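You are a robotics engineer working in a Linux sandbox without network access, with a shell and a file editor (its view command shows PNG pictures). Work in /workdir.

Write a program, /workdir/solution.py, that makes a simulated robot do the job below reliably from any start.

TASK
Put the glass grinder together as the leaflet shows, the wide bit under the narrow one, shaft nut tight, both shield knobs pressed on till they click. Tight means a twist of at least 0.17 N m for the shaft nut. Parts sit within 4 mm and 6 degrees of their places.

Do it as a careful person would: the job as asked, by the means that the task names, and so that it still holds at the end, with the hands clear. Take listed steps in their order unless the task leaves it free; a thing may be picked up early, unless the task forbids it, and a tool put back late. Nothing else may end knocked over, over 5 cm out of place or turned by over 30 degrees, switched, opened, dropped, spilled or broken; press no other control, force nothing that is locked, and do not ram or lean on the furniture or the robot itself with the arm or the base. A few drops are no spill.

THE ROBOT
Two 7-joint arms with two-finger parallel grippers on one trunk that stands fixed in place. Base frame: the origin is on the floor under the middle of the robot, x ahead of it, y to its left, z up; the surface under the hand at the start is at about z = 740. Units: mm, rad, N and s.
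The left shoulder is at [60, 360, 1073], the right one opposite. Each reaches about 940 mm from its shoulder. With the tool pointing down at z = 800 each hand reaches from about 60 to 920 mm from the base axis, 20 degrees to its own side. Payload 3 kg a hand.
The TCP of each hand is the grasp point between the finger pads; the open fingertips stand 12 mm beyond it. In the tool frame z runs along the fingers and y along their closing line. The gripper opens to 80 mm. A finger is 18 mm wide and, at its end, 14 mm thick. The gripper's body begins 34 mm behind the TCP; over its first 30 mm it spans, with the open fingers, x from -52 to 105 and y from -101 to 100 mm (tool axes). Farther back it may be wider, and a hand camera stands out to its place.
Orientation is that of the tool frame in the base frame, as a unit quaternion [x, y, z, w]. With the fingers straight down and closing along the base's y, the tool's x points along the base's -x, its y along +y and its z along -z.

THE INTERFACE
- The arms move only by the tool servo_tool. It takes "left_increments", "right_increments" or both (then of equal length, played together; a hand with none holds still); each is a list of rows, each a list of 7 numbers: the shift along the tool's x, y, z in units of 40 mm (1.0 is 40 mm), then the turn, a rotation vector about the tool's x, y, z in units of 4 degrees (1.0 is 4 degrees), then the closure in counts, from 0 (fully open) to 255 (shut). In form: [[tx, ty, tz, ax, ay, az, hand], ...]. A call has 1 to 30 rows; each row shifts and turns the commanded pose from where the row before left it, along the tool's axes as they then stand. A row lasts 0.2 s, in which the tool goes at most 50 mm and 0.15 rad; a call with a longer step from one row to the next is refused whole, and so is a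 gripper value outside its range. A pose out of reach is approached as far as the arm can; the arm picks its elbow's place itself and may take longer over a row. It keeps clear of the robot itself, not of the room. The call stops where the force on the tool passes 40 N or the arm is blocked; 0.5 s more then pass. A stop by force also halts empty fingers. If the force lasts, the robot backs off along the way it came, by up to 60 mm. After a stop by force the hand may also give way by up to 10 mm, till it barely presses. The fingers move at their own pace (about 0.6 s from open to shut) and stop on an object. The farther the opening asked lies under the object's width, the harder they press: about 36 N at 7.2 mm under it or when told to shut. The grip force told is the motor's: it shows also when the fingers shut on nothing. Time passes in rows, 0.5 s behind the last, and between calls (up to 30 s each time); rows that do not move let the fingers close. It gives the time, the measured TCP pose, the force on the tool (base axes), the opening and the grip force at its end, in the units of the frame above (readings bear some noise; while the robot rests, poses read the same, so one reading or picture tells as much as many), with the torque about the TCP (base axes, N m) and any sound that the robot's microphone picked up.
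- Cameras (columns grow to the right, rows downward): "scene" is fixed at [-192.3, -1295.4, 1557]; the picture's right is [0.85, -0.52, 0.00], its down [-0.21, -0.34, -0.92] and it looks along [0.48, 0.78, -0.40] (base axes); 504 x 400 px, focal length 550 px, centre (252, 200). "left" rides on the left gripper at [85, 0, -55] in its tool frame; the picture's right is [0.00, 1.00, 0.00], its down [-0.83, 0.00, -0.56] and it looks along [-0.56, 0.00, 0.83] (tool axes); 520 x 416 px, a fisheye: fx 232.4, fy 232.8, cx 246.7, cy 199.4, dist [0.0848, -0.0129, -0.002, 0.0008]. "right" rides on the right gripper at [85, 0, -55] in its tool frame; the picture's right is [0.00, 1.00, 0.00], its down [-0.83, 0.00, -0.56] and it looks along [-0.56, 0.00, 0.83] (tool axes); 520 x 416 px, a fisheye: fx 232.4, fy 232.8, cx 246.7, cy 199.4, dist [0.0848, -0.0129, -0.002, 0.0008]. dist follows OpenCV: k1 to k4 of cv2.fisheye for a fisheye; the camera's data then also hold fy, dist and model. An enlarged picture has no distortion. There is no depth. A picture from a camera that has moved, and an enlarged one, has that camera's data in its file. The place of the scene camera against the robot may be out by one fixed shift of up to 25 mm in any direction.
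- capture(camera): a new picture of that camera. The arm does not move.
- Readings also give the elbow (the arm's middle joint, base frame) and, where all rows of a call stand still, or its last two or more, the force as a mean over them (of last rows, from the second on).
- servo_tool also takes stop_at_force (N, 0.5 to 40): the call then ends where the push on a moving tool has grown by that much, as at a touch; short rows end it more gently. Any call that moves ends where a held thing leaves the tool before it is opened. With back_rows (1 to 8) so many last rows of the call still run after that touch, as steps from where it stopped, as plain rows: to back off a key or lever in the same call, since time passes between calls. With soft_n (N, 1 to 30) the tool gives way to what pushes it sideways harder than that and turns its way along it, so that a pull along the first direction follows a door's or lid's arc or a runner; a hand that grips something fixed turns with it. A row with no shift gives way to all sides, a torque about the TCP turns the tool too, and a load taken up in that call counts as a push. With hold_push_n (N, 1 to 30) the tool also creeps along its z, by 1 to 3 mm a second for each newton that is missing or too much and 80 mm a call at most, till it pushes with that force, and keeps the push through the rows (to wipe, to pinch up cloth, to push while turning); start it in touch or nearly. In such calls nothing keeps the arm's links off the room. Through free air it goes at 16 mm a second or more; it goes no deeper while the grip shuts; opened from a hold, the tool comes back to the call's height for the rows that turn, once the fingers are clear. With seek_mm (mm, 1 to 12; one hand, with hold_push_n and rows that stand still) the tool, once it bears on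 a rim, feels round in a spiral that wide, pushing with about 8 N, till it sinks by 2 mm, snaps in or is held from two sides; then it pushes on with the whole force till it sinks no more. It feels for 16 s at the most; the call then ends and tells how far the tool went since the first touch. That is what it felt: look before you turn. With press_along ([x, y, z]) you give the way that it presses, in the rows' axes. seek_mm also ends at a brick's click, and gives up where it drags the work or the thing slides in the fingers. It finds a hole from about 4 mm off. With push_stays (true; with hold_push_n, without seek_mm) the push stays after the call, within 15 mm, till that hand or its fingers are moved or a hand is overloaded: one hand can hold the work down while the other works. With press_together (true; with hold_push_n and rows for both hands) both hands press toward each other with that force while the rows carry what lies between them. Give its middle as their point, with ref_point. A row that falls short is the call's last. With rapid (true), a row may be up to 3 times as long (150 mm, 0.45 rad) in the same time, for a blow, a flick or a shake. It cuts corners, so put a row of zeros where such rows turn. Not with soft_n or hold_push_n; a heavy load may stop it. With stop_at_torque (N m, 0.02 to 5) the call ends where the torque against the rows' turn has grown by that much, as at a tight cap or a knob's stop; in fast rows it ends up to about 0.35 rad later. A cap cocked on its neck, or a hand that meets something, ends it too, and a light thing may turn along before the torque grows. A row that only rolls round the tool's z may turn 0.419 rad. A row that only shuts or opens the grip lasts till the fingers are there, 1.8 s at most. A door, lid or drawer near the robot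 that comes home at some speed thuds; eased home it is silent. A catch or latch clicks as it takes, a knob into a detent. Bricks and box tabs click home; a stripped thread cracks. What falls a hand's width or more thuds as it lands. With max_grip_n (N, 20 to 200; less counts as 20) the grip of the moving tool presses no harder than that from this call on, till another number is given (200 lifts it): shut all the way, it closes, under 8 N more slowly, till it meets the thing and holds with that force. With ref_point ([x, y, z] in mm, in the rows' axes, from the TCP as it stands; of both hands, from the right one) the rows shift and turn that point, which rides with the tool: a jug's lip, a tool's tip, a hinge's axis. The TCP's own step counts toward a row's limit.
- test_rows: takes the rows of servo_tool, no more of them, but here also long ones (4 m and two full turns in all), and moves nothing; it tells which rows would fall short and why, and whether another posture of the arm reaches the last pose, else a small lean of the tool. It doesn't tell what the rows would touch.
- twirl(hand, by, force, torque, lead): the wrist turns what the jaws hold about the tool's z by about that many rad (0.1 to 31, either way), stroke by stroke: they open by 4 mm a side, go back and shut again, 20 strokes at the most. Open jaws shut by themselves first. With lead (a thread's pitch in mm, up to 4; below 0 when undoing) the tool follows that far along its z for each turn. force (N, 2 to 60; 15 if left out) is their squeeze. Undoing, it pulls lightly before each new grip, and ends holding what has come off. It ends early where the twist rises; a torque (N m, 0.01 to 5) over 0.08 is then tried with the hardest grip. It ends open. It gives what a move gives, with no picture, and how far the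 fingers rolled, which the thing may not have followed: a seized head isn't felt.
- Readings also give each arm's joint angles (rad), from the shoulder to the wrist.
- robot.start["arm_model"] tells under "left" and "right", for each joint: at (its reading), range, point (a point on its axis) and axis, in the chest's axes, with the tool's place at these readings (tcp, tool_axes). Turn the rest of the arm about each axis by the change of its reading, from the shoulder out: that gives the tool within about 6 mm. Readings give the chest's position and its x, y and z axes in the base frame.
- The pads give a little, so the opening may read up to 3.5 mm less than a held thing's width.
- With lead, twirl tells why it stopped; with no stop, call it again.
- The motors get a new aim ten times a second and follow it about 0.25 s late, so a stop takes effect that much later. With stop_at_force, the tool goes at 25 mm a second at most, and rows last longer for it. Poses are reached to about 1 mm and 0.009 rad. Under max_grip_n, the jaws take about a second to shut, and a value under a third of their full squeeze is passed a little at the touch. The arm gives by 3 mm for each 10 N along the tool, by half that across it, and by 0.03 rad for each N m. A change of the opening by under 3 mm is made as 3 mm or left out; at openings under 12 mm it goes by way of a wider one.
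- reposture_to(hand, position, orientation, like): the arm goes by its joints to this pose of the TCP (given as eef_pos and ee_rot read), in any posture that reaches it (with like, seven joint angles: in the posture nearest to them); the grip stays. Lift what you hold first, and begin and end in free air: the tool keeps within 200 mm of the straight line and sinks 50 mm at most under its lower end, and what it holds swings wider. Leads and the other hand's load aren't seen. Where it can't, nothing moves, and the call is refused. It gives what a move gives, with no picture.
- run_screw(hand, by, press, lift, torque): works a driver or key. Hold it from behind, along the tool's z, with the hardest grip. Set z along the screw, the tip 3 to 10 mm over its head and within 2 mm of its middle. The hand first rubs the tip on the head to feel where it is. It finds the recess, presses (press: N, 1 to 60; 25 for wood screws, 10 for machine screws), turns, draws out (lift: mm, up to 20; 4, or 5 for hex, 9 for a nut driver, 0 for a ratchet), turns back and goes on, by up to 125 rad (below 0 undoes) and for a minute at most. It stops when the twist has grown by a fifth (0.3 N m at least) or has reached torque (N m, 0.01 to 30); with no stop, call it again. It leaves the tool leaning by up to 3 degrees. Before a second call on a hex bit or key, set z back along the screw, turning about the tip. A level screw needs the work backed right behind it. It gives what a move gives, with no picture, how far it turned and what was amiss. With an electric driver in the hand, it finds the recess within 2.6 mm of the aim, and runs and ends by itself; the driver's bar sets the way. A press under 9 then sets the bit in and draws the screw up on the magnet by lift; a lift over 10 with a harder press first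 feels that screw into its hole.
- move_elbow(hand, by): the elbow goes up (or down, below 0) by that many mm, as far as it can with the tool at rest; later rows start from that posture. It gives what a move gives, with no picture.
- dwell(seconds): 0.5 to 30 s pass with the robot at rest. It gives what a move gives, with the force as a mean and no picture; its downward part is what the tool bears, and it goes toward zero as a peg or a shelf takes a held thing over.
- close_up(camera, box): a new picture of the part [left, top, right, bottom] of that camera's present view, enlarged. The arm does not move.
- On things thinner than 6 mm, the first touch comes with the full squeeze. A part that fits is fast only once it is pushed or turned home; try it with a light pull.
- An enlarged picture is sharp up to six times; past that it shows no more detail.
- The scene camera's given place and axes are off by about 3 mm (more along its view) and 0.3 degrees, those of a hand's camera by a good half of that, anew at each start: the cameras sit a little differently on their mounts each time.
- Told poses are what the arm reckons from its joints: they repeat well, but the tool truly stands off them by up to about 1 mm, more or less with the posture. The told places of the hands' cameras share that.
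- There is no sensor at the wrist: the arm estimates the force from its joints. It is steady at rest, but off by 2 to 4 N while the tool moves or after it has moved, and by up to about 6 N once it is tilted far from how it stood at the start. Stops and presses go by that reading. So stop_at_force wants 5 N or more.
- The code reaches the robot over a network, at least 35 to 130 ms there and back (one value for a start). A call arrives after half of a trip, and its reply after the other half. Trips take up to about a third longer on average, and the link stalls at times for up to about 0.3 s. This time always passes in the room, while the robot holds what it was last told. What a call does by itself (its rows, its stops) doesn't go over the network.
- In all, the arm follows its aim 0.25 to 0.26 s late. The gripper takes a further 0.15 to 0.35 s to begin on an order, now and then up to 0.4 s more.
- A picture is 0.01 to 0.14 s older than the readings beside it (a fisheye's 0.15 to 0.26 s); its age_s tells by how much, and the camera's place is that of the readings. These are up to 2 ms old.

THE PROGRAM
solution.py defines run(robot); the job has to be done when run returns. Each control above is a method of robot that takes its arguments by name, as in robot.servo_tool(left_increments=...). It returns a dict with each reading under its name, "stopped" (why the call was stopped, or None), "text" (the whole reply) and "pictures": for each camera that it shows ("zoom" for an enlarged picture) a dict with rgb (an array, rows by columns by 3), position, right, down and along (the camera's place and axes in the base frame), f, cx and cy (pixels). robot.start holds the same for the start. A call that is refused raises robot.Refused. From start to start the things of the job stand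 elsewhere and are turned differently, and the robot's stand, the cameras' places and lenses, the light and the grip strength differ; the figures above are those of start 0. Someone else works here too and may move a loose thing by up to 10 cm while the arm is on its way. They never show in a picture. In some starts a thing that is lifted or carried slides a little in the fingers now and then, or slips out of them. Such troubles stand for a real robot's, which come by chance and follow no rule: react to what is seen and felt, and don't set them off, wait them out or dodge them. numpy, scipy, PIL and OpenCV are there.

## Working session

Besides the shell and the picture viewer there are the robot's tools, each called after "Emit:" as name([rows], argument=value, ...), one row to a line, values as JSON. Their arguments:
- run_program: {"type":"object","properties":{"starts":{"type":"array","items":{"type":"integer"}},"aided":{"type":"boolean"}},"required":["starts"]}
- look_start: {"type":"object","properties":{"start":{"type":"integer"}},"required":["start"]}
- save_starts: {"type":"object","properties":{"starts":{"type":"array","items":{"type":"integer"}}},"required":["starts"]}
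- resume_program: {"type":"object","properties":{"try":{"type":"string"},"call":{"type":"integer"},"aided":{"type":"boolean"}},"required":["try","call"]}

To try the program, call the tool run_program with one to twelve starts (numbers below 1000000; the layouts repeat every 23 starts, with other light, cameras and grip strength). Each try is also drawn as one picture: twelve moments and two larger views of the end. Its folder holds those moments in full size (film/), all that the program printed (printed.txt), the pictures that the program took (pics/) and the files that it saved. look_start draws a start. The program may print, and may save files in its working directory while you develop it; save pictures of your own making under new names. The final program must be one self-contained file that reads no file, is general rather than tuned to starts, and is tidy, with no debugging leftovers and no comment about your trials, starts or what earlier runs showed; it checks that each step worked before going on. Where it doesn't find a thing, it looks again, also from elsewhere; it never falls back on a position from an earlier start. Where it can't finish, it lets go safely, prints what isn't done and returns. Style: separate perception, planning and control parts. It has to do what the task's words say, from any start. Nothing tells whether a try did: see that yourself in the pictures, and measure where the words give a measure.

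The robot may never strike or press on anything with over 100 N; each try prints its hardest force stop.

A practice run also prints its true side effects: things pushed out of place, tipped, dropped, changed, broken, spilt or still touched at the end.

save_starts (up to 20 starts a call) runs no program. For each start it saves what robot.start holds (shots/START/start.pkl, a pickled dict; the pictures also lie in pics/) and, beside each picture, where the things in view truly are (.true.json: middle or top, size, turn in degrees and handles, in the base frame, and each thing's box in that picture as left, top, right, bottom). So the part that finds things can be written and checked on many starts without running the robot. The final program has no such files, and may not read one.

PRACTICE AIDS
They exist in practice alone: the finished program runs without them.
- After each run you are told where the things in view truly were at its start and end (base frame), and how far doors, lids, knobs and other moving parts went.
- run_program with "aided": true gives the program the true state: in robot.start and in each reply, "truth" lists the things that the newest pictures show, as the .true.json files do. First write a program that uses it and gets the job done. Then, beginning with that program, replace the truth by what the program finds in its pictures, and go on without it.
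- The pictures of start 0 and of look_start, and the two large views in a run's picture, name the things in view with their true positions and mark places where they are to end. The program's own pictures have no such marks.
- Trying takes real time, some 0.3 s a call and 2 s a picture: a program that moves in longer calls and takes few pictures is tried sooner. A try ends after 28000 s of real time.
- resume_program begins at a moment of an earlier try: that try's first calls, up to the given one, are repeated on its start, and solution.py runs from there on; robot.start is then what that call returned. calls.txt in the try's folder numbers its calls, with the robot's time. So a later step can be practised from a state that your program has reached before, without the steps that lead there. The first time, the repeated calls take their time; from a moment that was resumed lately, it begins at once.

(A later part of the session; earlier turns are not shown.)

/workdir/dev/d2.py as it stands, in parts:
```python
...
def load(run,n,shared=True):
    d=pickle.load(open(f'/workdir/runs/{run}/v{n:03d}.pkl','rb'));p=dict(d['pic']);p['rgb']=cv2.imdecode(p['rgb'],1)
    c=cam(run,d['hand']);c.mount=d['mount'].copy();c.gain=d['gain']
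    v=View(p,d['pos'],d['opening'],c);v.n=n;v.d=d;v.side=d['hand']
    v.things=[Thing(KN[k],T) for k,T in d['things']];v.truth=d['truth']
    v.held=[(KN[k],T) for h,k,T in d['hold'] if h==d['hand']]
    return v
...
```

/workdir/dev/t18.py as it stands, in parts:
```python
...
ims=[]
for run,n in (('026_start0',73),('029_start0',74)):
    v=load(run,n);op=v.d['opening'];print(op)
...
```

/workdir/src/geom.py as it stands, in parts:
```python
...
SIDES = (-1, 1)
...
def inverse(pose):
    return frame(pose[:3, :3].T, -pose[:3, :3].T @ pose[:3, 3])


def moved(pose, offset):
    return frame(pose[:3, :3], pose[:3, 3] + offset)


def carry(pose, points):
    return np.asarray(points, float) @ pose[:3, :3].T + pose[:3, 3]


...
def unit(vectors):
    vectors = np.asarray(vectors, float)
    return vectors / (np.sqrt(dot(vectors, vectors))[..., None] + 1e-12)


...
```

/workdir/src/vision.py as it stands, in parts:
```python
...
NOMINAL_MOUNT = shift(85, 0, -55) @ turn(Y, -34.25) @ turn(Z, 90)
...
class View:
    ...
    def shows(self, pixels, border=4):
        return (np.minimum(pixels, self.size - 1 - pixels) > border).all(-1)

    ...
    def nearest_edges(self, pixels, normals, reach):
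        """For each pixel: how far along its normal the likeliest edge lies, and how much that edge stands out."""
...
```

View /tmp/m.png

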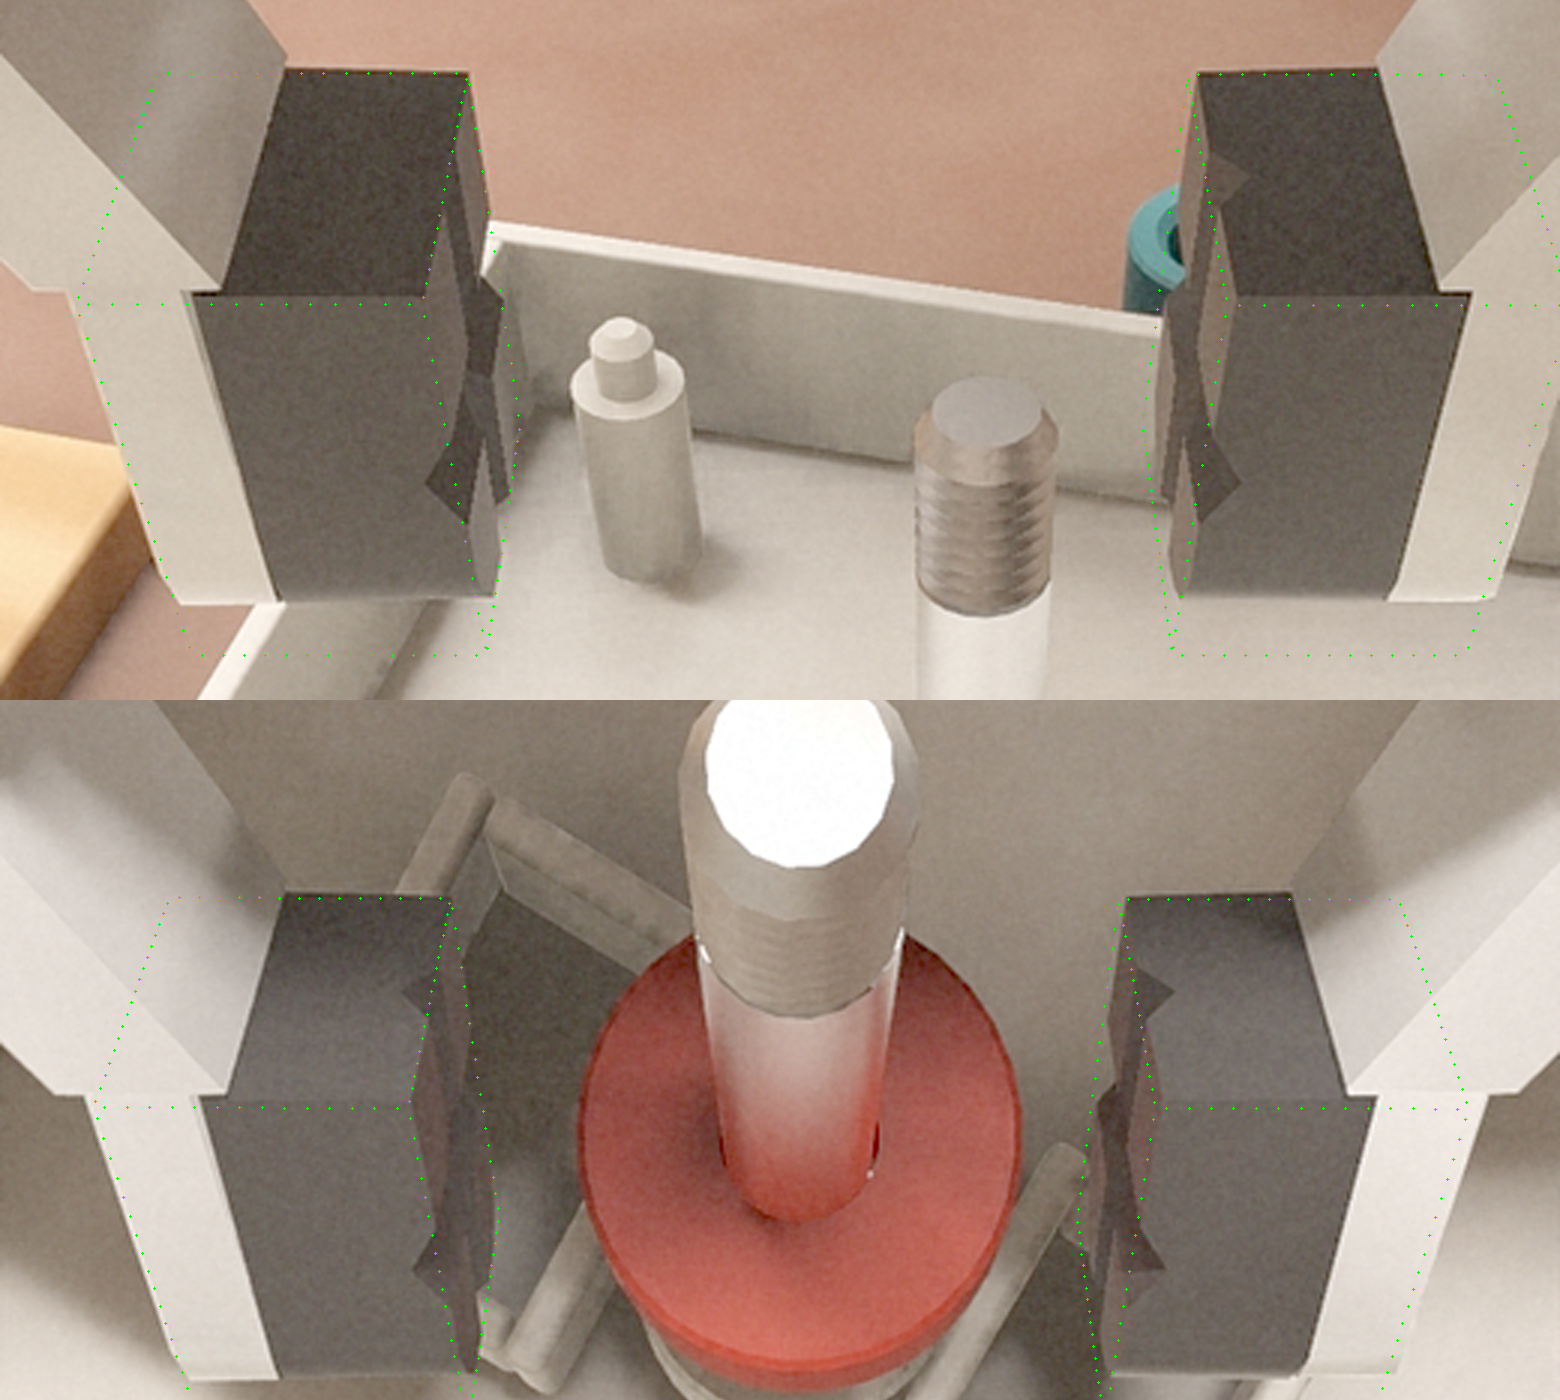

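```bash
cd /workdir/dev; cat > t19.py <<'E'
from d2 import *
import glob
from scipy.optimize import least_squares
np.set_printoptions(precision=2,suppress=True,linewidth=200)
def lines(g,o):
    t1,t2,zb,zt,hx,t3=g;out=[]
    for a in SIDES:
        y=lambda v:a*(o/2+v)
        out+=[((hx,y(t1),zt+1.5),(hx,y(t1),zb-1.5),Y),((hx,y(2),zb),(hx,y(t1-1),zb),Z),((-hx,y(2),zt),(-hx,y(6),zt),-X),
              ((hx,y(2),zt),(hx,y(7),zt),X),((-hx+2,y(t2),zt),(hx-2,y(t2),zt),Y),((hx,y(t3),zt+1.5),(hx,y(t3),zb-1.5),Y)]
    return out
def pts(g,o):
    L=lines(g,o);return np.array([np.linspace(a,b,8) for a,b,_ in L]),np.array([unit(np.subtract(b,a)) for a,b,_ in L])
def proj(v,t,P):
    M=v.rot@NOMINAL_MOUNT if False else moved(NOMINAL_MOUNT,t);l=carry(inverse(M),P);return l[...,:2]/l[...,2:]*v.focal+v.middle
def measure(v,t,g,reach):
    P,T=pts(g,v.op);px=proj(v,t,P);d=unit(px[:,-1]-px[:,0]);n=np.repeat(np.stack([-d[:,1],d[:,0]],1),8,0);px=px.reshape(-1,2)
    off,st=v.nearest_edges(px,n,max(3,int(reach*v.focal/100)));ok=v.shows(px,8)&(st>0.01)
    return px+n*off[:,None],n,ok*st/(st+0.03)
groups={}
for run in ['026_start0','027_start0','029_start0','030_start4','030_start12','030_start16']:
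    for f in sorted(glob.glob(f'../runs/{run}/v*.pkl')):
        n=int(f[-7:-4])
        if n<58: continue
        v=load(run,n);v.op=v.d['opening'];t=v.d['mount'][:3,3]-NOMINAL_MOUNT[:3,3]
        if v.focal>700 and v.shows(proj(v,t,pts([9.7,8.5,10,-6,9,14],v.op)[0]).reshape(-1,2),8).mean()>0.9:
            groups.setdefault((run.split('_')[1],v.side),(t,[]))[1].append(v)
keys=list(groups);print([(k,len(groups[k][1]),groups[k][0]) for k in keys])
g=np.array([9.7,8.5,9.5,-6,9,14]);ts=np.array([groups[k][0] for k in keys])
for reach in (2.5,1.5,1,0.6,0.4):
    ms=[(i,v,measure(v,ts[i],g,reach)) for i,k in enumerate(keys) for v in groups[k][1][::max(1,len(groups[k][1])//10)]]
    def res(x):
        G=np.array([x[0],x[1],x[2],-6,x[3],x[4]]);T=x[5:].reshape(-1,3)
        return np.concatenate([((proj(v,T[i],pts(G,v.op)[0]).reshape(-1,2)-m[0])*m[1]).sum(1)*np.sqrt(m[2])*100/v.focal for i,v,m in ms]+[0.01*(T-np.array([groups[k][0] for k in keys])).ravel()])
    r=least_squares(res,np.r_[g[[0,1,2,4,5]],ts.ravel()],loss='cauchy',f_scale=0.15*reach);x=r.x
    g=np.array([x[0],x[1],x[2],-6,x[3],x[4]]);ts=x[5:].reshape(-1,3);print(g,np.median(abs(r.fun[r.fun!=0])))
for k,t in zip(keys,ts): print(k,t,groups[k][0],t-groups[k][0])
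R=r.fun[:-ts.size].reshape(len(ms),2,6,8);print(np.median(abs(R),(0,3)))
E
python3 t19.py
```

```text
[(('start0', 'left'), 13, array([ 3.06, -1.17, -0.55])), (('start0', 'right'), 4, array([ 0.78, -0.47, -0.38])), (('start4', 'left'), 3, array([ 2.27, -0.99, -2.91]))]
[ 9.33  8.08  8.88 -6.    8.78 14.14] 0.03658097539614628
[ 9.32  8.07  8.85 -6.    8.78 14.16] 0.0316945031271798
[ 9.32  8.07  8.85 -6.    8.78 14.15] 0.0313277880443099
[ 9.31  8.06  8.85 -6.    8.78 14.15] 0.03097440071540445
[ 9.32  8.06  8.85 -6.    8.78 14.16] 0.029971946048297768
('start0', 'left') [ 2.23 -1.29  0.65] [ 3.06 -1.17 -0.55] [-0.83 -0.11  1.2 ]
('start0', 'right') [ 0.51 -0.68 -0.46] [ 0.78 -0.47 -0.38] [-0.26 -0.21 -0.08]
('start4', 'left') [ 0.74 -0.61 -2.29] [ 2.27 -0.99 -2.91] [-1.53  0.38  0.61]
[[0.03 0.1  0.03 0.01 0.02 0.05]
 [0.03 0.08 0.03 0.01 0.03 0.03]]
```

```bash
cd /workdir && ls && wc -l src/* && ls dev
```

```text
dev
lay.py
lay2.py
pics
runs
shots
solution.py
src
start0
   167 src/control.py
   302 src/geom.py
    96 src/handle.py
   176 src/job.py
   139 src/kin.py
   286 src/parts.py
   310 src/plan.py
   159 src/scout.py
   139 src/space.py
   177 src/survey.py
   383 src/vision.py
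  2334 total
ba.py
build.py
crop.py
d2.py
data.py
e1.py
e2.py
e3.py
e4.py
e5.py
e6.py
fit1.py
fit2.py
geom_old.py
last.sh
lg.sh
lib0.py
lib1.py
log.py
mk.sh
mont.py
pm.py
pmodels.py
res.sh
sh.sh
sim.py
sub.py
t10.py
t11.py
t12.py
t13.py
t14.py
t15.py
t16.py
t17.py
t18.py
t19.py
t2.py
t3.py
t4.py
t5.py
t6.py
t7.py
t8.py
t9.py
t_kin.py
tri.py
```

```bash
cd /workdir && cat src/geom.py src/parts.py
```

```text
import contextlib
import functools
import itertools
import math
from dataclasses import dataclass, field

import cv2
import numpy as np
from scipy.spatial import ConvexHull
from scipy.spatial.transform import Rotation

# ======================================================================
# GEOMETRY: poses are 4 x 4 matrices in mm; angles are in degrees
# ======================================================================

cv2.setNumThreads(1)
X, Y, Z = np.eye(3)
SAME = np.eye(4)
SIDES = (-1, 1)


def shift(x=0.0, y=0.0, z=0.0):
    pose = SAME.copy()
    pose[:3, 3] = x, y, z
    return pose


def turn(axis, degrees):
    pose = SAME.copy()
    pose[:3, :3] = cv2.Rodrigues(np.asarray(axis, float) * math.radians(degrees))[0]
    return pose


def frame(rotation, origin):
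    pose = SAME.copy()
    pose[:3, :3], pose[:3, 3] = rotation, origin
    return pose


def inverse(pose):
    return frame(pose[:3, :3].T, -pose[:3, :3].T @ pose[:3, 3])


def moved(pose, offset):
    return frame(pose[:3, :3], pose[:3, 3] + offset)


def carry(pose, points):
    return np.asarray(points, float) @ pose[:3, :3].T + pose[:3, 3]


def dot(a, b):
    return np.einsum("...i,...i", a, b)


def cross(a, b):
    return a[..., [1, 2, 0]] * b[..., [2, 0, 1]] - a[..., [2, 0, 1]] * b[..., [1, 2, 0]]


def unit(vectors):
    vectors = np.asarray(vectors, float)
    return vectors / (np.sqrt(dot(vectors, vectors))[..., None] + 1e-12)


def length(vector):
    return math.hypot(*vector)


def rotvec(rotation):
    return Rotation.from_matrix(rotation).as_rotvec()


def nudged(pose, step, about):
    """The pose shifted by step[:3] and turned by the rotation vector step[3:] about a point."""
    rotation = cv2.Rodrigues(np.asarray(step[3:], float))[0]
    return frame(rotation @ pose[:3, :3], about + rotation @ (pose[:3, 3] - about) + step[:3])


def angle_of(cosine):
    return math.degrees(math.acos(min(max(cosine, -1.0), 1.0)))


def angle_between(a, b):
    return angle_of(np.dot(a, b) / (length(a) * length(b) + 1e-12))


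def gap(a, b):
    """Distance and angle between two poses."""
    return length(a[:3, 3] - b[:3, 3]), angle_of(((a[:3, :3] * b[:3, :3]).sum() - 1) / 2)


def between(a, b, share):
    rotation = a[:3, :3] @ cv2.Rodrigues(rotvec(a[:3, :3].T @ b[:3, :3]) * share)[0]
    return frame(rotation, a[:3, 3] + share * (b[:3, 3] - a[:3, 3]))


def heading(vector):
    return math.degrees(math.atan2(vector[1], vector[0]))


def flat_pose(x, y, z, yaw):
    return shift(x, y, z) @ turn(Z, yaw)


def levelled(pose, z):
    return flat_pose(*pose[:2, 3], z, heading(pose[:3, 0]))


def ring(count):
    """Level unit vectors, evenly spread."""
    angles = (np.arange(count) + 0.5) * 2 * math.pi / count
    return np.stack([np.cos(angles), np.sin(angles), 0 * angles], 1)


class Shape:
    """A rigid body of boxes and turned pieces: its edges for the cameras, its bulk for the planner."""

    def __init__(self, spacing):
        self.spacing = spacing
        self.boxes = np.zeros((0, 2, 3))
        self.rods = np.zeros((0, 5))
        self.skin = np.zeros((0, 3))
        # Edge samples: point, tangent, the two face normals, radius, side of a round flank, weight.
        self.edges = np.zeros((0, 15))

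    def _add_edges(self, points, tangent, first, second, radius=0.0, side=0.0, weight=1.0):
        rows = np.zeros((len(points), 15))
        rows[:, 0:3], rows[:, 3:6], rows[:, 6:9], rows[:, 9:12] = points, tangent, first, second
        rows[:, 12:] = radius, side, weight
        if weight > 0:
            self.edges = np.vstack([self.edges, rows])

    def line(self, a, b, first, second, radius=0.0, side=0.0, weight=1.0):
        """A straight edge between two faces with the given normals."""
        way = np.subtract(b, a)
        count = max(2, round(length(way) / self.spacing))
        points = a + np.outer((np.arange(count) + 0.5) / count, way)
        self._add_edges(points, unit(way), first, second, radius, side, weight)
        return self

    def circle(self, radius, z, first=(0, 1), second=(-1, 0), at=(0, 0), weight=1.0):
        """A round edge between two faces, whose normals are given as (outward, upward)."""
        out = ring(max(12, round(2 * math.pi * radius / self.spacing)))
        self._add_edges(out * radius + (*at, z), np.cross(Z, out), out * first[0] + Z * first[1],
                        out * second[0] + Z * second[1], weight=weight)
        return self

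    def box(self, xs, ys, zs, rounding=0.0, weight=1.0, foot=0.5):
        """A box between the given bounds; foot weighs the edges on which it stands."""
        bounds = np.sort(np.array([xs, ys, zs], float), axis=1).T
        self.boxes = np.vstack([self.boxes, [bounds]])
        for axis, si, sj in itertools.product(range(3), (0, 1), (0, 1)):
            i, j = (axis + 1) % 3, (axis + 2) % 3
            first, second = np.eye(3)[i] * (2 * si - 1), np.eye(3)[j] * (2 * sj - 1)
            a, b = ends = bounds.copy()
            ends[:, i], ends[:, j] = bounds[si, i], bounds[sj, j]
            self.skin = np.vstack([self.skin, np.linspace(a, b, math.ceil(length(b - a) / (2 * self.spacing)) + 1)])
            inward, along = -rounding * (first + second), rounding * np.eye(3)[axis]
            share = foot if first[2] + second[2] < 0 else 1.0
            self.line(a + inward + along, b + inward - along, first, second, rounding, 0, weight * share)
        return self

    def turned(self, profile, at=(0, 0), weight=1.0, foot=0.5):
        """A body of revolution; the profile of (radius, z) runs outward, upward and then inward."""
        profile = np.array(profile, float)
        steps = np.diff(profile, axis=0)
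        normals = unit(np.stack([steps[:, 1], -steps[:, 0]], 1))
        for k in range(1, len(profile) - 1):
            share = foot if profile[k, 1] == profile[:, 1].min() else 1.0
            if np.cross((*steps[k - 1], 0), (*steps[k], 0))[2] < 0:
                share *= 0.5
            self.circle(*profile[k], normals[k - 1], normals[k], at, weight * share)
        for (r0, z0), (r1, z1) in zip(profile[:-1], profile[1:]):
            if z1 <= z0:
                continue
            self.rods = np.vstack([self.rods, [*at, min(r0, r1), z0, z1]])
            for side in (-1, 1) if r0 == r1 else ():
                self.line((*at, z0), (*at, z1), 0, 0, r0, side, weight)
            for radius, z in np.linspace((r0, z0), (r1, z1), math.ceil((z1 - z0) / (6 * self.spacing)) + 1):
                self.skin = np.vstack([self.skin, ring(16) * radius + (*at, z)])
        return self

    def joined(self, other, offset):
        """Adds another body, shifted."""
        self.boxes = np.vstack([self.boxes, other.boxes + offset])
        self.rods = np.vstack([self.rods, other.rods + (*offset[:2], 0, offset[2], offset[2])])
        self.skin = np.vstack([self.skin, other.skin + offset])
        self.edges = np.vstack([self.edges, other.edges + (*offset, *[0] * 12)])
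        return self

    def bounds(self):
        return np.array([self.skin.min(0), self.skin.max(0)])

    def centre(self):
        return self.bounds.mean(0)

    def radius(self):
        return length(self.bounds[1] - self.bounds[0]) / 2

    def corners(self):
        """The corners of its convex hull."""
        return self.skin[ConvexHull(self.skin).vertices]

    def cases(self):
        """The bounds of its boxes and of its rods."""
        radii = self.rods[:, 2:3]
        low, high = (np.hstack([self.rods[:, :2] + side * radii, self.rods[:, end, None]]) for side, end in ((-1, 3), (1, 4)))
        return np.vstack([self.boxes, np.stack([low, high], 1)])

    def pieces(self):
        """The eight corners of each of these cases."""
        picks = np.array(list(itertools.product((0, 1), repeat=3)))
        return self.cases[:, picks, np.arange(3)]

    def extent(self, pose):
        """The middle and the half sizes of an upright box around the body in a pose."""
        return np.array([carry(pose, self.centre), abs(pose[:3, :3]) @ (self.bounds[1] - self.centre)])

    def distance(self, points, margin=np.inf):
        """How far each point (own frame) is from the body, up to a margin; negative inside."""
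        near = ((self.cases[:, 0] < points.max(0) + margin) & (self.cases[:, 1] > points.min(0) - margin)).all(1)
        boxes, rods = self.boxes[near[:len(self.boxes)]], self.rods[near[len(self.boxes):]]
        x, y, z = points.T[:, None]
        gaps, least = [], np.full(len(points), margin)
        if len(boxes):
            low, high = boxes.transpose(1, 2, 0)[..., None]
            gaps.append([np.maximum(low[k] - values, values - high[k]) for k, values in enumerate((x, y, z))])
        if len(rods):
            u, v, radius, low, high = rods.T[..., None]
            gaps.append([np.sqrt((x - u) ** 2 + (y - v) ** 2) - radius, np.maximum(low - z, z - high)])
        for beyond in gaps:
            outside = np.sqrt(sum(np.maximum(each, 0) ** 2 for each in beyond))
            least = np.minimum(least, (outside + np.minimum(functools.reduce(np.maximum, beyond), 0)).min(0))
        return least

    def near(self, points, margin):
        """Those of the points (own frame) that lie within a margin of its bounds."""
        inside = abs(points - self.centre) < self.bounds[1] - self.centre + margin
        return points[inside[:, 0] & inside[:, 1] & inside[:, 2]]

    def hides(self, points, eye, lead=2.0):
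        """For each point (own frame): does this body stand between it and the eye, the eye's own case left aside?"""
        hidden = np.zeros(len(points), bool)
        if not len(points):
            return hidden
        near = ((self.cases[:, 0] < np.maximum(points.max(0), eye))
                & (self.cases[:, 1] > np.minimum(points.min(0), eye))).all(1)
        boxes, rods = self.boxes[near[:len(self.boxes)]], self.rods[near[len(self.boxes):]]
        rays = eye - points
        far = np.sqrt(dot(rays, rays))
        start, way = points.T[:, None], (rays.T / far + 1e-9)[:, None]
        if len(boxes):
            a, b = ((boxes[:, end].T[..., None] + inset - start) / way for end, inset in ((0, 0.45), (1, -0.45)))
            enter, leave = np.minimum(a, b).max(0), np.maximum(a, b).min(0)
            hidden |= (np.maximum(enter, lead) < np.minimum(leave, far - 28)).any(0)
        if len(rods):
            u, v, radius, low, high = rods.T[..., None]
            x, y, slope = start[0] - u, start[1] - v, way[0] ** 2 + way[1] ** 2
            middle = -(x * way[0] + y * way[1]) / slope
            half = np.sqrt(np.maximum(middle ** 2 - (x * x + y * y - (radius - 0.3) ** 2) / slope, 0))
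            a, b = (low - start[2]) / way[2], (high - start[2]) / way[2]
            enter, leave = np.maximum(middle - half, np.minimum(a, b)), np.minimum(middle + half, np.maximum(a, b))
            hidden |= (np.maximum(enter, lead) < np.minimum(leave, far - 28)).any(0)
        return hidden

    def outline(self, eye, most):
        """Edge samples in sight of the eye (own frame): points, outward ways, weights, which are contours."""
        edges = self.edges[::math.ceil(len(self.edges) / (2.5 * most)) | 1]
        look = unit(eye - edges[:, :3])
        first, second = dot(edges[:, 6:9], look), dot(edges[:, 9:12], look)
        facing = (edges[:, 13] != 0) | (np.maximum(first, second) > 0.05)
        edges, look, contour = edges[facing], look[facing], np.minimum(first, second)[facing] < 0.05
        point, tangent, ridge = edges[:, :3], edges[:, 3:6], unit(edges[:, 6:9] + edges[:, 9:12])
        radius, side, weight = edges[:, 12:].T
        sideways = cross(tangent, look)
        slant = np.sqrt(dot(sideways, sideways)) + 1e-9
        sideways /= slant[:, None]
        outward = sideways * np.where(side != 0, side, np.where(dot(sideways, ridge) < 0, -1, 1))[:, None]
        sine = np.minimum(radius / (slant * length(eye - self.centre)), 1)[:, None]
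        grazing = outward * np.sqrt(1 - sine ** 2) + cross(sideways, tangent) * sine
        point = point + radius[:, None] * np.where(contour[:, None], grazing, ridge)
        weight = weight * np.where(contour, 1.0, 0.6 / (1 + 2 * radius) ** 2) * np.minimum(3 * slant, 1)
        keep = np.flatnonzero(weight > 0.04)
        keep = keep[~self.hides(point[keep], eye)]
        return point[keep], outward[keep], weight[keep], contour[keep]


def clearance(shape, pose, other, other_pose, cap):
    """The gap between two bodies, up to cap; negative where they overlap."""
    relative = inverse(pose) @ other_pose
    least = cap
    for body, points in ((shape, carry(relative, other.skin)), (other, carry(inverse(relative), shape.skin))):
        points = body.near(points, max(least, 0.0))
        if len(points):
            least = min(least, body.distance(points, max(least, 0.0)).min())
    return least
from geom import *

# ======================================================================
# THE KIT: each part's frame lies under its middle, upright as assembled
# ======================================================================

TABLE = 740.0
DECK = 70.0


def housing_shape():
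    """Origin under the shaft; the long slot is at the back, toward +y."""
    shape = Shape(2.5).box((-120, 120), (-90, 100), (0, DECK), 3, foot=0.3)
    shape.turned([(0, DECK), (6.4, DECK), (6.4, 85), (4, 85), (4, 149.2), (3.2, 150), (0, 150)])
    for a in SIDES:
        shape.turned([(0, DECK), (10.3, DECK), (10.3, 92), (7.6, 92), (6.3, 90.7), (6.3, DECK)], (107 * a, 0))
        shape.box((-84, 84), (90 + 1.85 * a, 90 + 5.4 * a), (DECK, 84), 1.5)
        for b in SIDES:
            shape.box((102 * a + 1.85 * b, 102 * a + 5.4 * b), (18, 82), (DECK, 84), 1.5)
            shape.box((90.8 * a, 95.8 * a), (55 * b, 75 * b), (DECK, 77), 1.8)
            shape.box((68 * a, 88 * a), (75.8 * b, 80.8 * b), (DECK, 77), 1.8)
    return shape


def tray_shape():
    shape = Shape(2.0).box((-90, 90), (-75, 75), (0, 4), 0.3, weight=0.3)
    shape.turned([(0, 4), (11, 4), (11, 14), (7.35, 14), (7.35, 4)])
    for a in SIDES:
        shape.box((87 * a, 90 * a), (-75, 75), (4, 24), 0.3, foot=0)
        shape.box((-87, 87), (72 * a, 75 * a), (4, 24), 0.3, foot=0)
        for b in SIDES:
            shape.turned([(0, 4), (5.5, 4), (5.5, 24), (3, 24), (3, 29.2), (2.2, 30), (0, 30)], (68 * a, 52 * b))
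            shape.box((-15.6, 15.6), (23 * a + 8.6 * b, 23 * a + 11.6 * b), (4, 10), 1)
            shape.box((12.6 * b, 15.6 * b), (23 * a - 8.6, 23 * a + 8.6), (4, 10), 1)
    return shape


def grid_shape():
    """The rib runs along its +x edge, the notch is in its -x edge."""
    shape = Shape(2.0).box((-28.5, 40.5), (-75, 75), (0, 5), weight=0).box((40.5, 44.5), (-75, 75), (0, 17), 1)
    for z, normal, weight in ((0, -Z, 0.5), (5, Z, 1.0)):
        shape.line((-28.5, -35, z), (-28.5, 35, z), normal, -X, weight=weight)
        for a in SIDES:
            shape.line((-44.5, 75 * a, z), (40.5, 75 * a, z), normal, a * Y, weight=weight)
            shape.line((-44.5, 35 * a, z), (-28.5, 35 * a, z), normal, -a * Y, weight=weight)
            shape.line((-44.5, 35 * a, 0.8 * z), (-44.5, 75 * a, 0.8 * z), normal, -X, weight=weight)
    for a in SIDES:
        shape.box((-44.5, -28.5), (35 * a, 75 * a), (0, 5), weight=0)
        shape.circle(3.5, 4, at=(23, 52 * a), weight=2).circle(3.25, 4, at=(-5, 52 * a), weight=2)
    return shape


def shield_shape():
    shape = Shape(2.5).box((-120, 120), (-40, 40), (0, 4)).box((-30, 30), (-6, 6), (4, 20), 1.5)
    for a in SIDES:
        shape.circle(4, 4, at=(107 * a, 0))
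    return shape


def ring_shape(radius, height, edge, bore, lead_in, bands=()):
    shape = Shape(1.2).turned([(bore, 0), (radius - edge, 0), (radius, edge), (radius, height - edge),
                               (radius - edge, height), (bore, height)], foot=1)
    for z, up in ((0, -1), (height, 1)):
        shape.circle(bore + lead_in, z, (0, up), (-1, 0), weight=0.7).circle(bore, z - up * lead_in, (0, up), (-1, 0))
    for z in bands:
        shape.circle(radius, z, (1, 0.01), (1, -0.01), weight=0.5)
    return shape


def knob_shape():
    shape = Shape(1.2).turned([(0, 0), (10, 0), (10, 12), (7.5, 14), (0, 14)], foot=1)
    return shape.circle(3.2, 0, (0, -1), (-1, 0), weight=2)


def block_shape(x, y, z, rounding):
    return Shape(1.5).box((-x / 2, x / 2), (-y / 2, y / 2), (0, z), rounding, foot=1)


def fence_shape():
    shape = Shape(1.5).box((-55, 55), (-6, 6), (7, 24), 1, foot=1)
    for a in SIDES:
        shape.turned([(0, 0), (2.75, 0), (2.75, 7), (0, 7)], (40 * a, 0))
    return shape


def post_shape():
    return Shape(1.5).turned([(0, 0), (6, 0), (6, 112), (9, 112), (9, 116), (3, 116), (3, 127.2), (2.2, 128), (0, 128)])


def board_shape():
    """Origin between the two cups for the posts."""
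    shape = Shape(3.0).box((-149, 30), (-52, 177), (0, 14), 1.5)
    for a in SIDES:
        shape.turned([(0, 14), (11, 14), (11, 28), (7.5, 28), (7.5, 14)], (0, 27.5 * a))
        shape.box((-20, 20), (105 + 25 * a, 111 + 25 * a), (14, 25), 1)
    return shape


def rack_shape():
    shape = Shape(2.5).box((-48.5, 48.5), (-66.5, 66.5), (0, 12), 1.5)
    for slot, a in itertools.product((-45, 0, 45), SIDES):
        shape.box((-43, 43), (slot + 2 * a, slot + 8 * a), (12, 28), 1)
    return shape


@functools.lru_cache(None)
def hand_shape(opening):
    """The gripper in the tool's frame, with its camera and the wrist behind it."""
    shape = Shape(3.0)
    for a in SIDES:
        for half, inner, outer, zs in ((9, 0, 14, (-6, 12)), (10, 4, 21, (-16, -6)), (10.5, 9, 26.5, (-34, -16))):
            shape.box((-half, half), (a * (opening / 2 + inner), a * (opening / 2 + outer)), zs, weight=0)
    for xs, half, zs in (((-21, 21), 101, (-52, -34)), ((-26, 26), 104, (-75, -52)), ((-33, 33), 104, (-115, -75)),
                         ((-52, -24), 18, (-82, -45)), ((71, 106), 14, (-82, -48)), ((26, 80), 6, (-98, -64)),
                         ((-47, 47), 90, (-160, -112))):
        shape.box(xs, (-half, half), zs, weight=0)
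    return shape.turned([(0, -260), (50, -260), (50, -160), (0, -160)], weight=0)


@dataclass
class Pinch:
    """Two faces by which a part can be held.

    Its frame closes along y; half is its extent along x and z; the part is wider by bulge on the fingers' way there.
    """
    pose: np.ndarray
    width: float
    half: tuple
    cost: float = 0.0
    bulge: float = 0.0


@dataclass(eq=False)
class Kind:
    """What is known about one sort of thing.

    Twins are turns that leave it the same, lies the ways it can rest; bears tells that things can lie on it, coloured
    how much of its rim shows its colour, and squeeze by how many mm at most the fingers may close on it.
    """
    name: str
    shape: Shape
    colour: str
    twins: list = field(default_factory=lambda: [np.eye(4)])
    lies: list = field(default_factory=lambda: [np.eye(4)])
    pinches: list = field(default_factory=list)
    is_round: bool = False
    bears: bool = False
    coloured: float = 0.6
    squeeze: float = math.inf

    @property
    def can_be_set_down(self):
        return self.shape.radius < 30

    def about_centre(self, rotation):
        return shift(*self.shape.centre) @ rotation @ shift(*-self.shape.centre)

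    def symmetries(self):
        spins = [turn(Z, angle) for angle in range(0, 360, 15 if self.is_round else 360)]
        return np.array([self.about_centre(spin @ twin) for twin in self.twins for spin in spins])

    def gap(self, a, b):
        """Distance and angle between two poses, as far as they can be told apart."""
        distance = length(carry(a, self.shape.centre) - carry(b, self.shape.centre))
        if self.is_round:
            return distance, min(angle_between((a @ twin)[:3, 2], b[:3, 2]) for twin in self.twins)
        return distance, min(gap(a @ twin, b)[1] for twin in self.twins)

    def resting(self, rotation, x, y, z):
        """Its pose with the given turn, its middle over (x, y) and its lowest point at z."""
        middle = carry(rotation, self.shape.centre)
        return moved(rotation, (x - middle[0], y - middle[1], z - carry(rotation, self.shape.corners)[:, 2].min()))


ROUND_ABOUT, OVER, ON_BACK, ON_END = turn(Z, 180), turn(X, 180), turn(X, 90), turn(Y, 90)
BOX_TWINS = [SAME, ROUND_ABOUT, OVER, turn(Y, 180)]
ACROSS = turn(Z, 90)


def round_kind(name, shape, colour, twins, lies, **rest):
    width, _, height = shape.bounds[1] - shape.bounds[0]
    pinch = Pinch(shift(0, 0, height / 2), round(width + 0.2), (0, height / 2 - 0.5))
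    return Kind(name, shape, colour, twins, lies, [pinch], True, **rest)


def block_kind(name, colour, x, y, z, rounding, **rest):
    middle = shift(0, 0, z / 2)
    pinches = [Pinch(middle, y, (x / 2, z / 2)), Pinch(middle @ ACROSS, x, (y / 2, z / 2)),
               Pinch(middle @ ON_BACK, z, (x / 2, y / 2))]
    return Kind(name, block_shape(x, y, z, rounding), colour, BOX_TWINS, [SAME, ON_BACK, ON_END],
                [pinch for pinch in pinches if pinch.width < 70], **rest)


LEAFLET = Kind("leaflet", Shape(6).box((0, 4), (-210, 210), (0, 297), foot=1), "white", lies=[turn(Y, 30)])
HOUSING = Kind("housing", housing_shape(), "teal", bears=True)
BOARD = Kind("board", board_shape(), "wood", bears=True)
RACK = Kind("rack", rack_shape(), "wood", [SAME, ROUND_ABOUT], bears=True)
TRAY = Kind("water tray", tray_shape(), "white", [SAME, ROUND_ABOUT], bears=True, pinches=[
    Pinch(shift(0, 73.5, 14), 3, (60, 10)), Pinch(shift(88.5, 0, 14) @ ACROSS, 3, (45, 10))])
GRID = Kind("work grid", grid_shape(), "grey", bears=True, pinches=[Pinch(shift(42.5, 0, 11) @ ACROSS, 4, (75, 6))])
SHIELD = Kind("eye shield", shield_shape(), "grey", [SAME, ROUND_ABOUT], bears=True, pinches=[
    Pinch(shift(0, 0, 12), 12, (30, 8)), Pinch(shift(0, 0, 12) @ ACROSS, 60, (6, 8), 1.5)])
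SEAL = round_kind("shaft seal", ring_shape(12, 8, 0.9, 4.15, 0.1), "red", [SAME, OVER], [SAME, ON_BACK], squeeze=2.0)
WIDE_BIT = round_kind("wide bit", ring_shape(12.55, 25, 0.5, 4.2, 1, (4, 21)), "brass", [SAME, OVER], [SAME, ON_BACK])
NARROW_BIT = round_kind("narrow bit", ring_shape(8.5, 20, 0.5, 4.2, 1, (7, 13)), "brass", [SAME, OVER], [SAME, ON_BACK])
NUT = round_kind("shaft nut", ring_shape(12.4, 12, 0.2, 4.2, 0.1), "black", [SAME, OVER], [SAME, ON_BACK])
KNOB = round_kind("shield knob", knob_shape(), "black", [SAME], [SAME, ON_BACK, OVER])
POST = Kind("shield post", post_shape(), "grey", lies=[SAME, turn(X, 88.5)], is_round=True,
            pinches=[Pinch(shift(0, 0, 60), 12, (0, 50), bulge=6)])
FILLER = block_kind("filler block", "blue", 24, 16, 25, 1)
SPONGE = block_kind("wick sponge", "yellow", 24, 16, 42, 1.5, squeeze=3.5)
WIDE_GUARD = block_kind("wide guard", "yellow", 160, 3, 85, 0.5)
NARROW_GUARD = block_kind("narrow guard", "yellow", 56, 3, 85, 0.5)
FENCE = Kind("fence", fence_shape(), "orange", [SAME, ROUND_ABOUT], [SAME, ON_BACK, OVER], [
    Pinch(shift(0, 0, 15.5), 12, (55, 8.5)), Pinch(shift(0, 0, 15.5) @ ON_BACK, 17, (36, 6))])

# The holders, and what stands in them when the kit is laid out.
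LOADS = {BOARD: [(POST, (0, 27.5, 14)), (POST, (0, -27.5, 14))],
         RACK: [(WIDE_GUARD, (0, -45, 12)), (NARROW_GUARD, (0, 0, 12)), (NARROW_GUARD, (0, 45, 12))]}


def loaded(holder, colour):
    shape = Shape(holder.shape.spacing).joined(holder.shape, np.zeros(3))
    for kind, offset in LOADS[holder]:
        shape.joined(kind.shape, np.array(offset))
    return Kind(holder.name, shape, colour, coloured=0.3)


@dataclass(eq=False)
class Step:
    """A part's seat in the housing's frame.

    It begins to engage entry mm above the seat. Its mates are the earlier steps whose parts take it, each with the
    place where they meet. The first grasp takes it no farther than short mm above the seat, with up to push N.
    """
    name: str
    kind: Kind
    seat: np.ndarray
    entry: float
    mates: list = field(default_factory=list)
    short: float = 0.0
    push: float = 12.0
    screwed: bool = False
    clicks: bool = False


def leaflet_steps():
    """The leaflet's steps, in its order."""
    tray = Step("water tray", TRAY, shift(0, 0, DECK), 15)
    grids = [Step("work grid", GRID, turn(Z, 90 - 90 * a) @ shift(45, 0, 94), 6, [(tray, (68 * a, 52 * b)) for b in SIDES])
             for a in SIDES]
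    posts = [Step("shield post", POST, shift(107 * a, 0, DECK), 22) for a in SIDES]
    pins = [(post, (107 * a, 0)) for a, post in zip(SIDES, posts)]
    return [
        tray,
        Step("shaft seal", SEAL, shift(0, 0, 85), 65, short=25, push=28),
        Step("filler block", FILLER, shift(0, -23, 74), 6, [(tray, (12 * a, -23)) for a in SIDES]),
        Step("wick sponge", SPONGE, shift(0, 23, 74), 6, [(tray, (12 * a, 23)) for a in SIDES]),
        Step("wide bit", WIDE_BIT, shift(0, 0, 93), 57),
        Step("narrow bit", NARROW_BIT, shift(0, 0, 118), 32),
        Step("shaft nut", NUT, shift(0, 0, 138), 12, screwed=True),
        *grids,
        Step("fence", FENCE, shift(0, -52, 92), 7, [(grid, (40 * a, -52)) for a, grid in zip(SIDES, grids)]),
        Step("wide guard", WIDE_GUARD, shift(0, 90, DECK), 14),
        *[Step("narrow guard", NARROW_GUARD, shift(102 * a, 50, DECK) @ ACROSS, 14) for a in SIDES],
        *posts,
        Step("eye shield", SHIELD, shift(0, 0, 186), 12, pins),
        *[Step("shield knob", KNOB, shift(*place, 190), 8, [(post, place)], push=28, clicks=True) for post, place in pins]]


@dataclass(eq=False)
class Thing:
    """One piece of the kit, where it is thought to be, and the pictures that show it there."""
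    kind: Kind
    pose: np.ndarray
    views: list = field(default_factory=list)
    is_lost: bool = False

    @property
    def centre(self):
        return carry(self.pose, self.kind.shape.centre)

    @property
    def body(self):
        return self.kind.shape, self.pose
```

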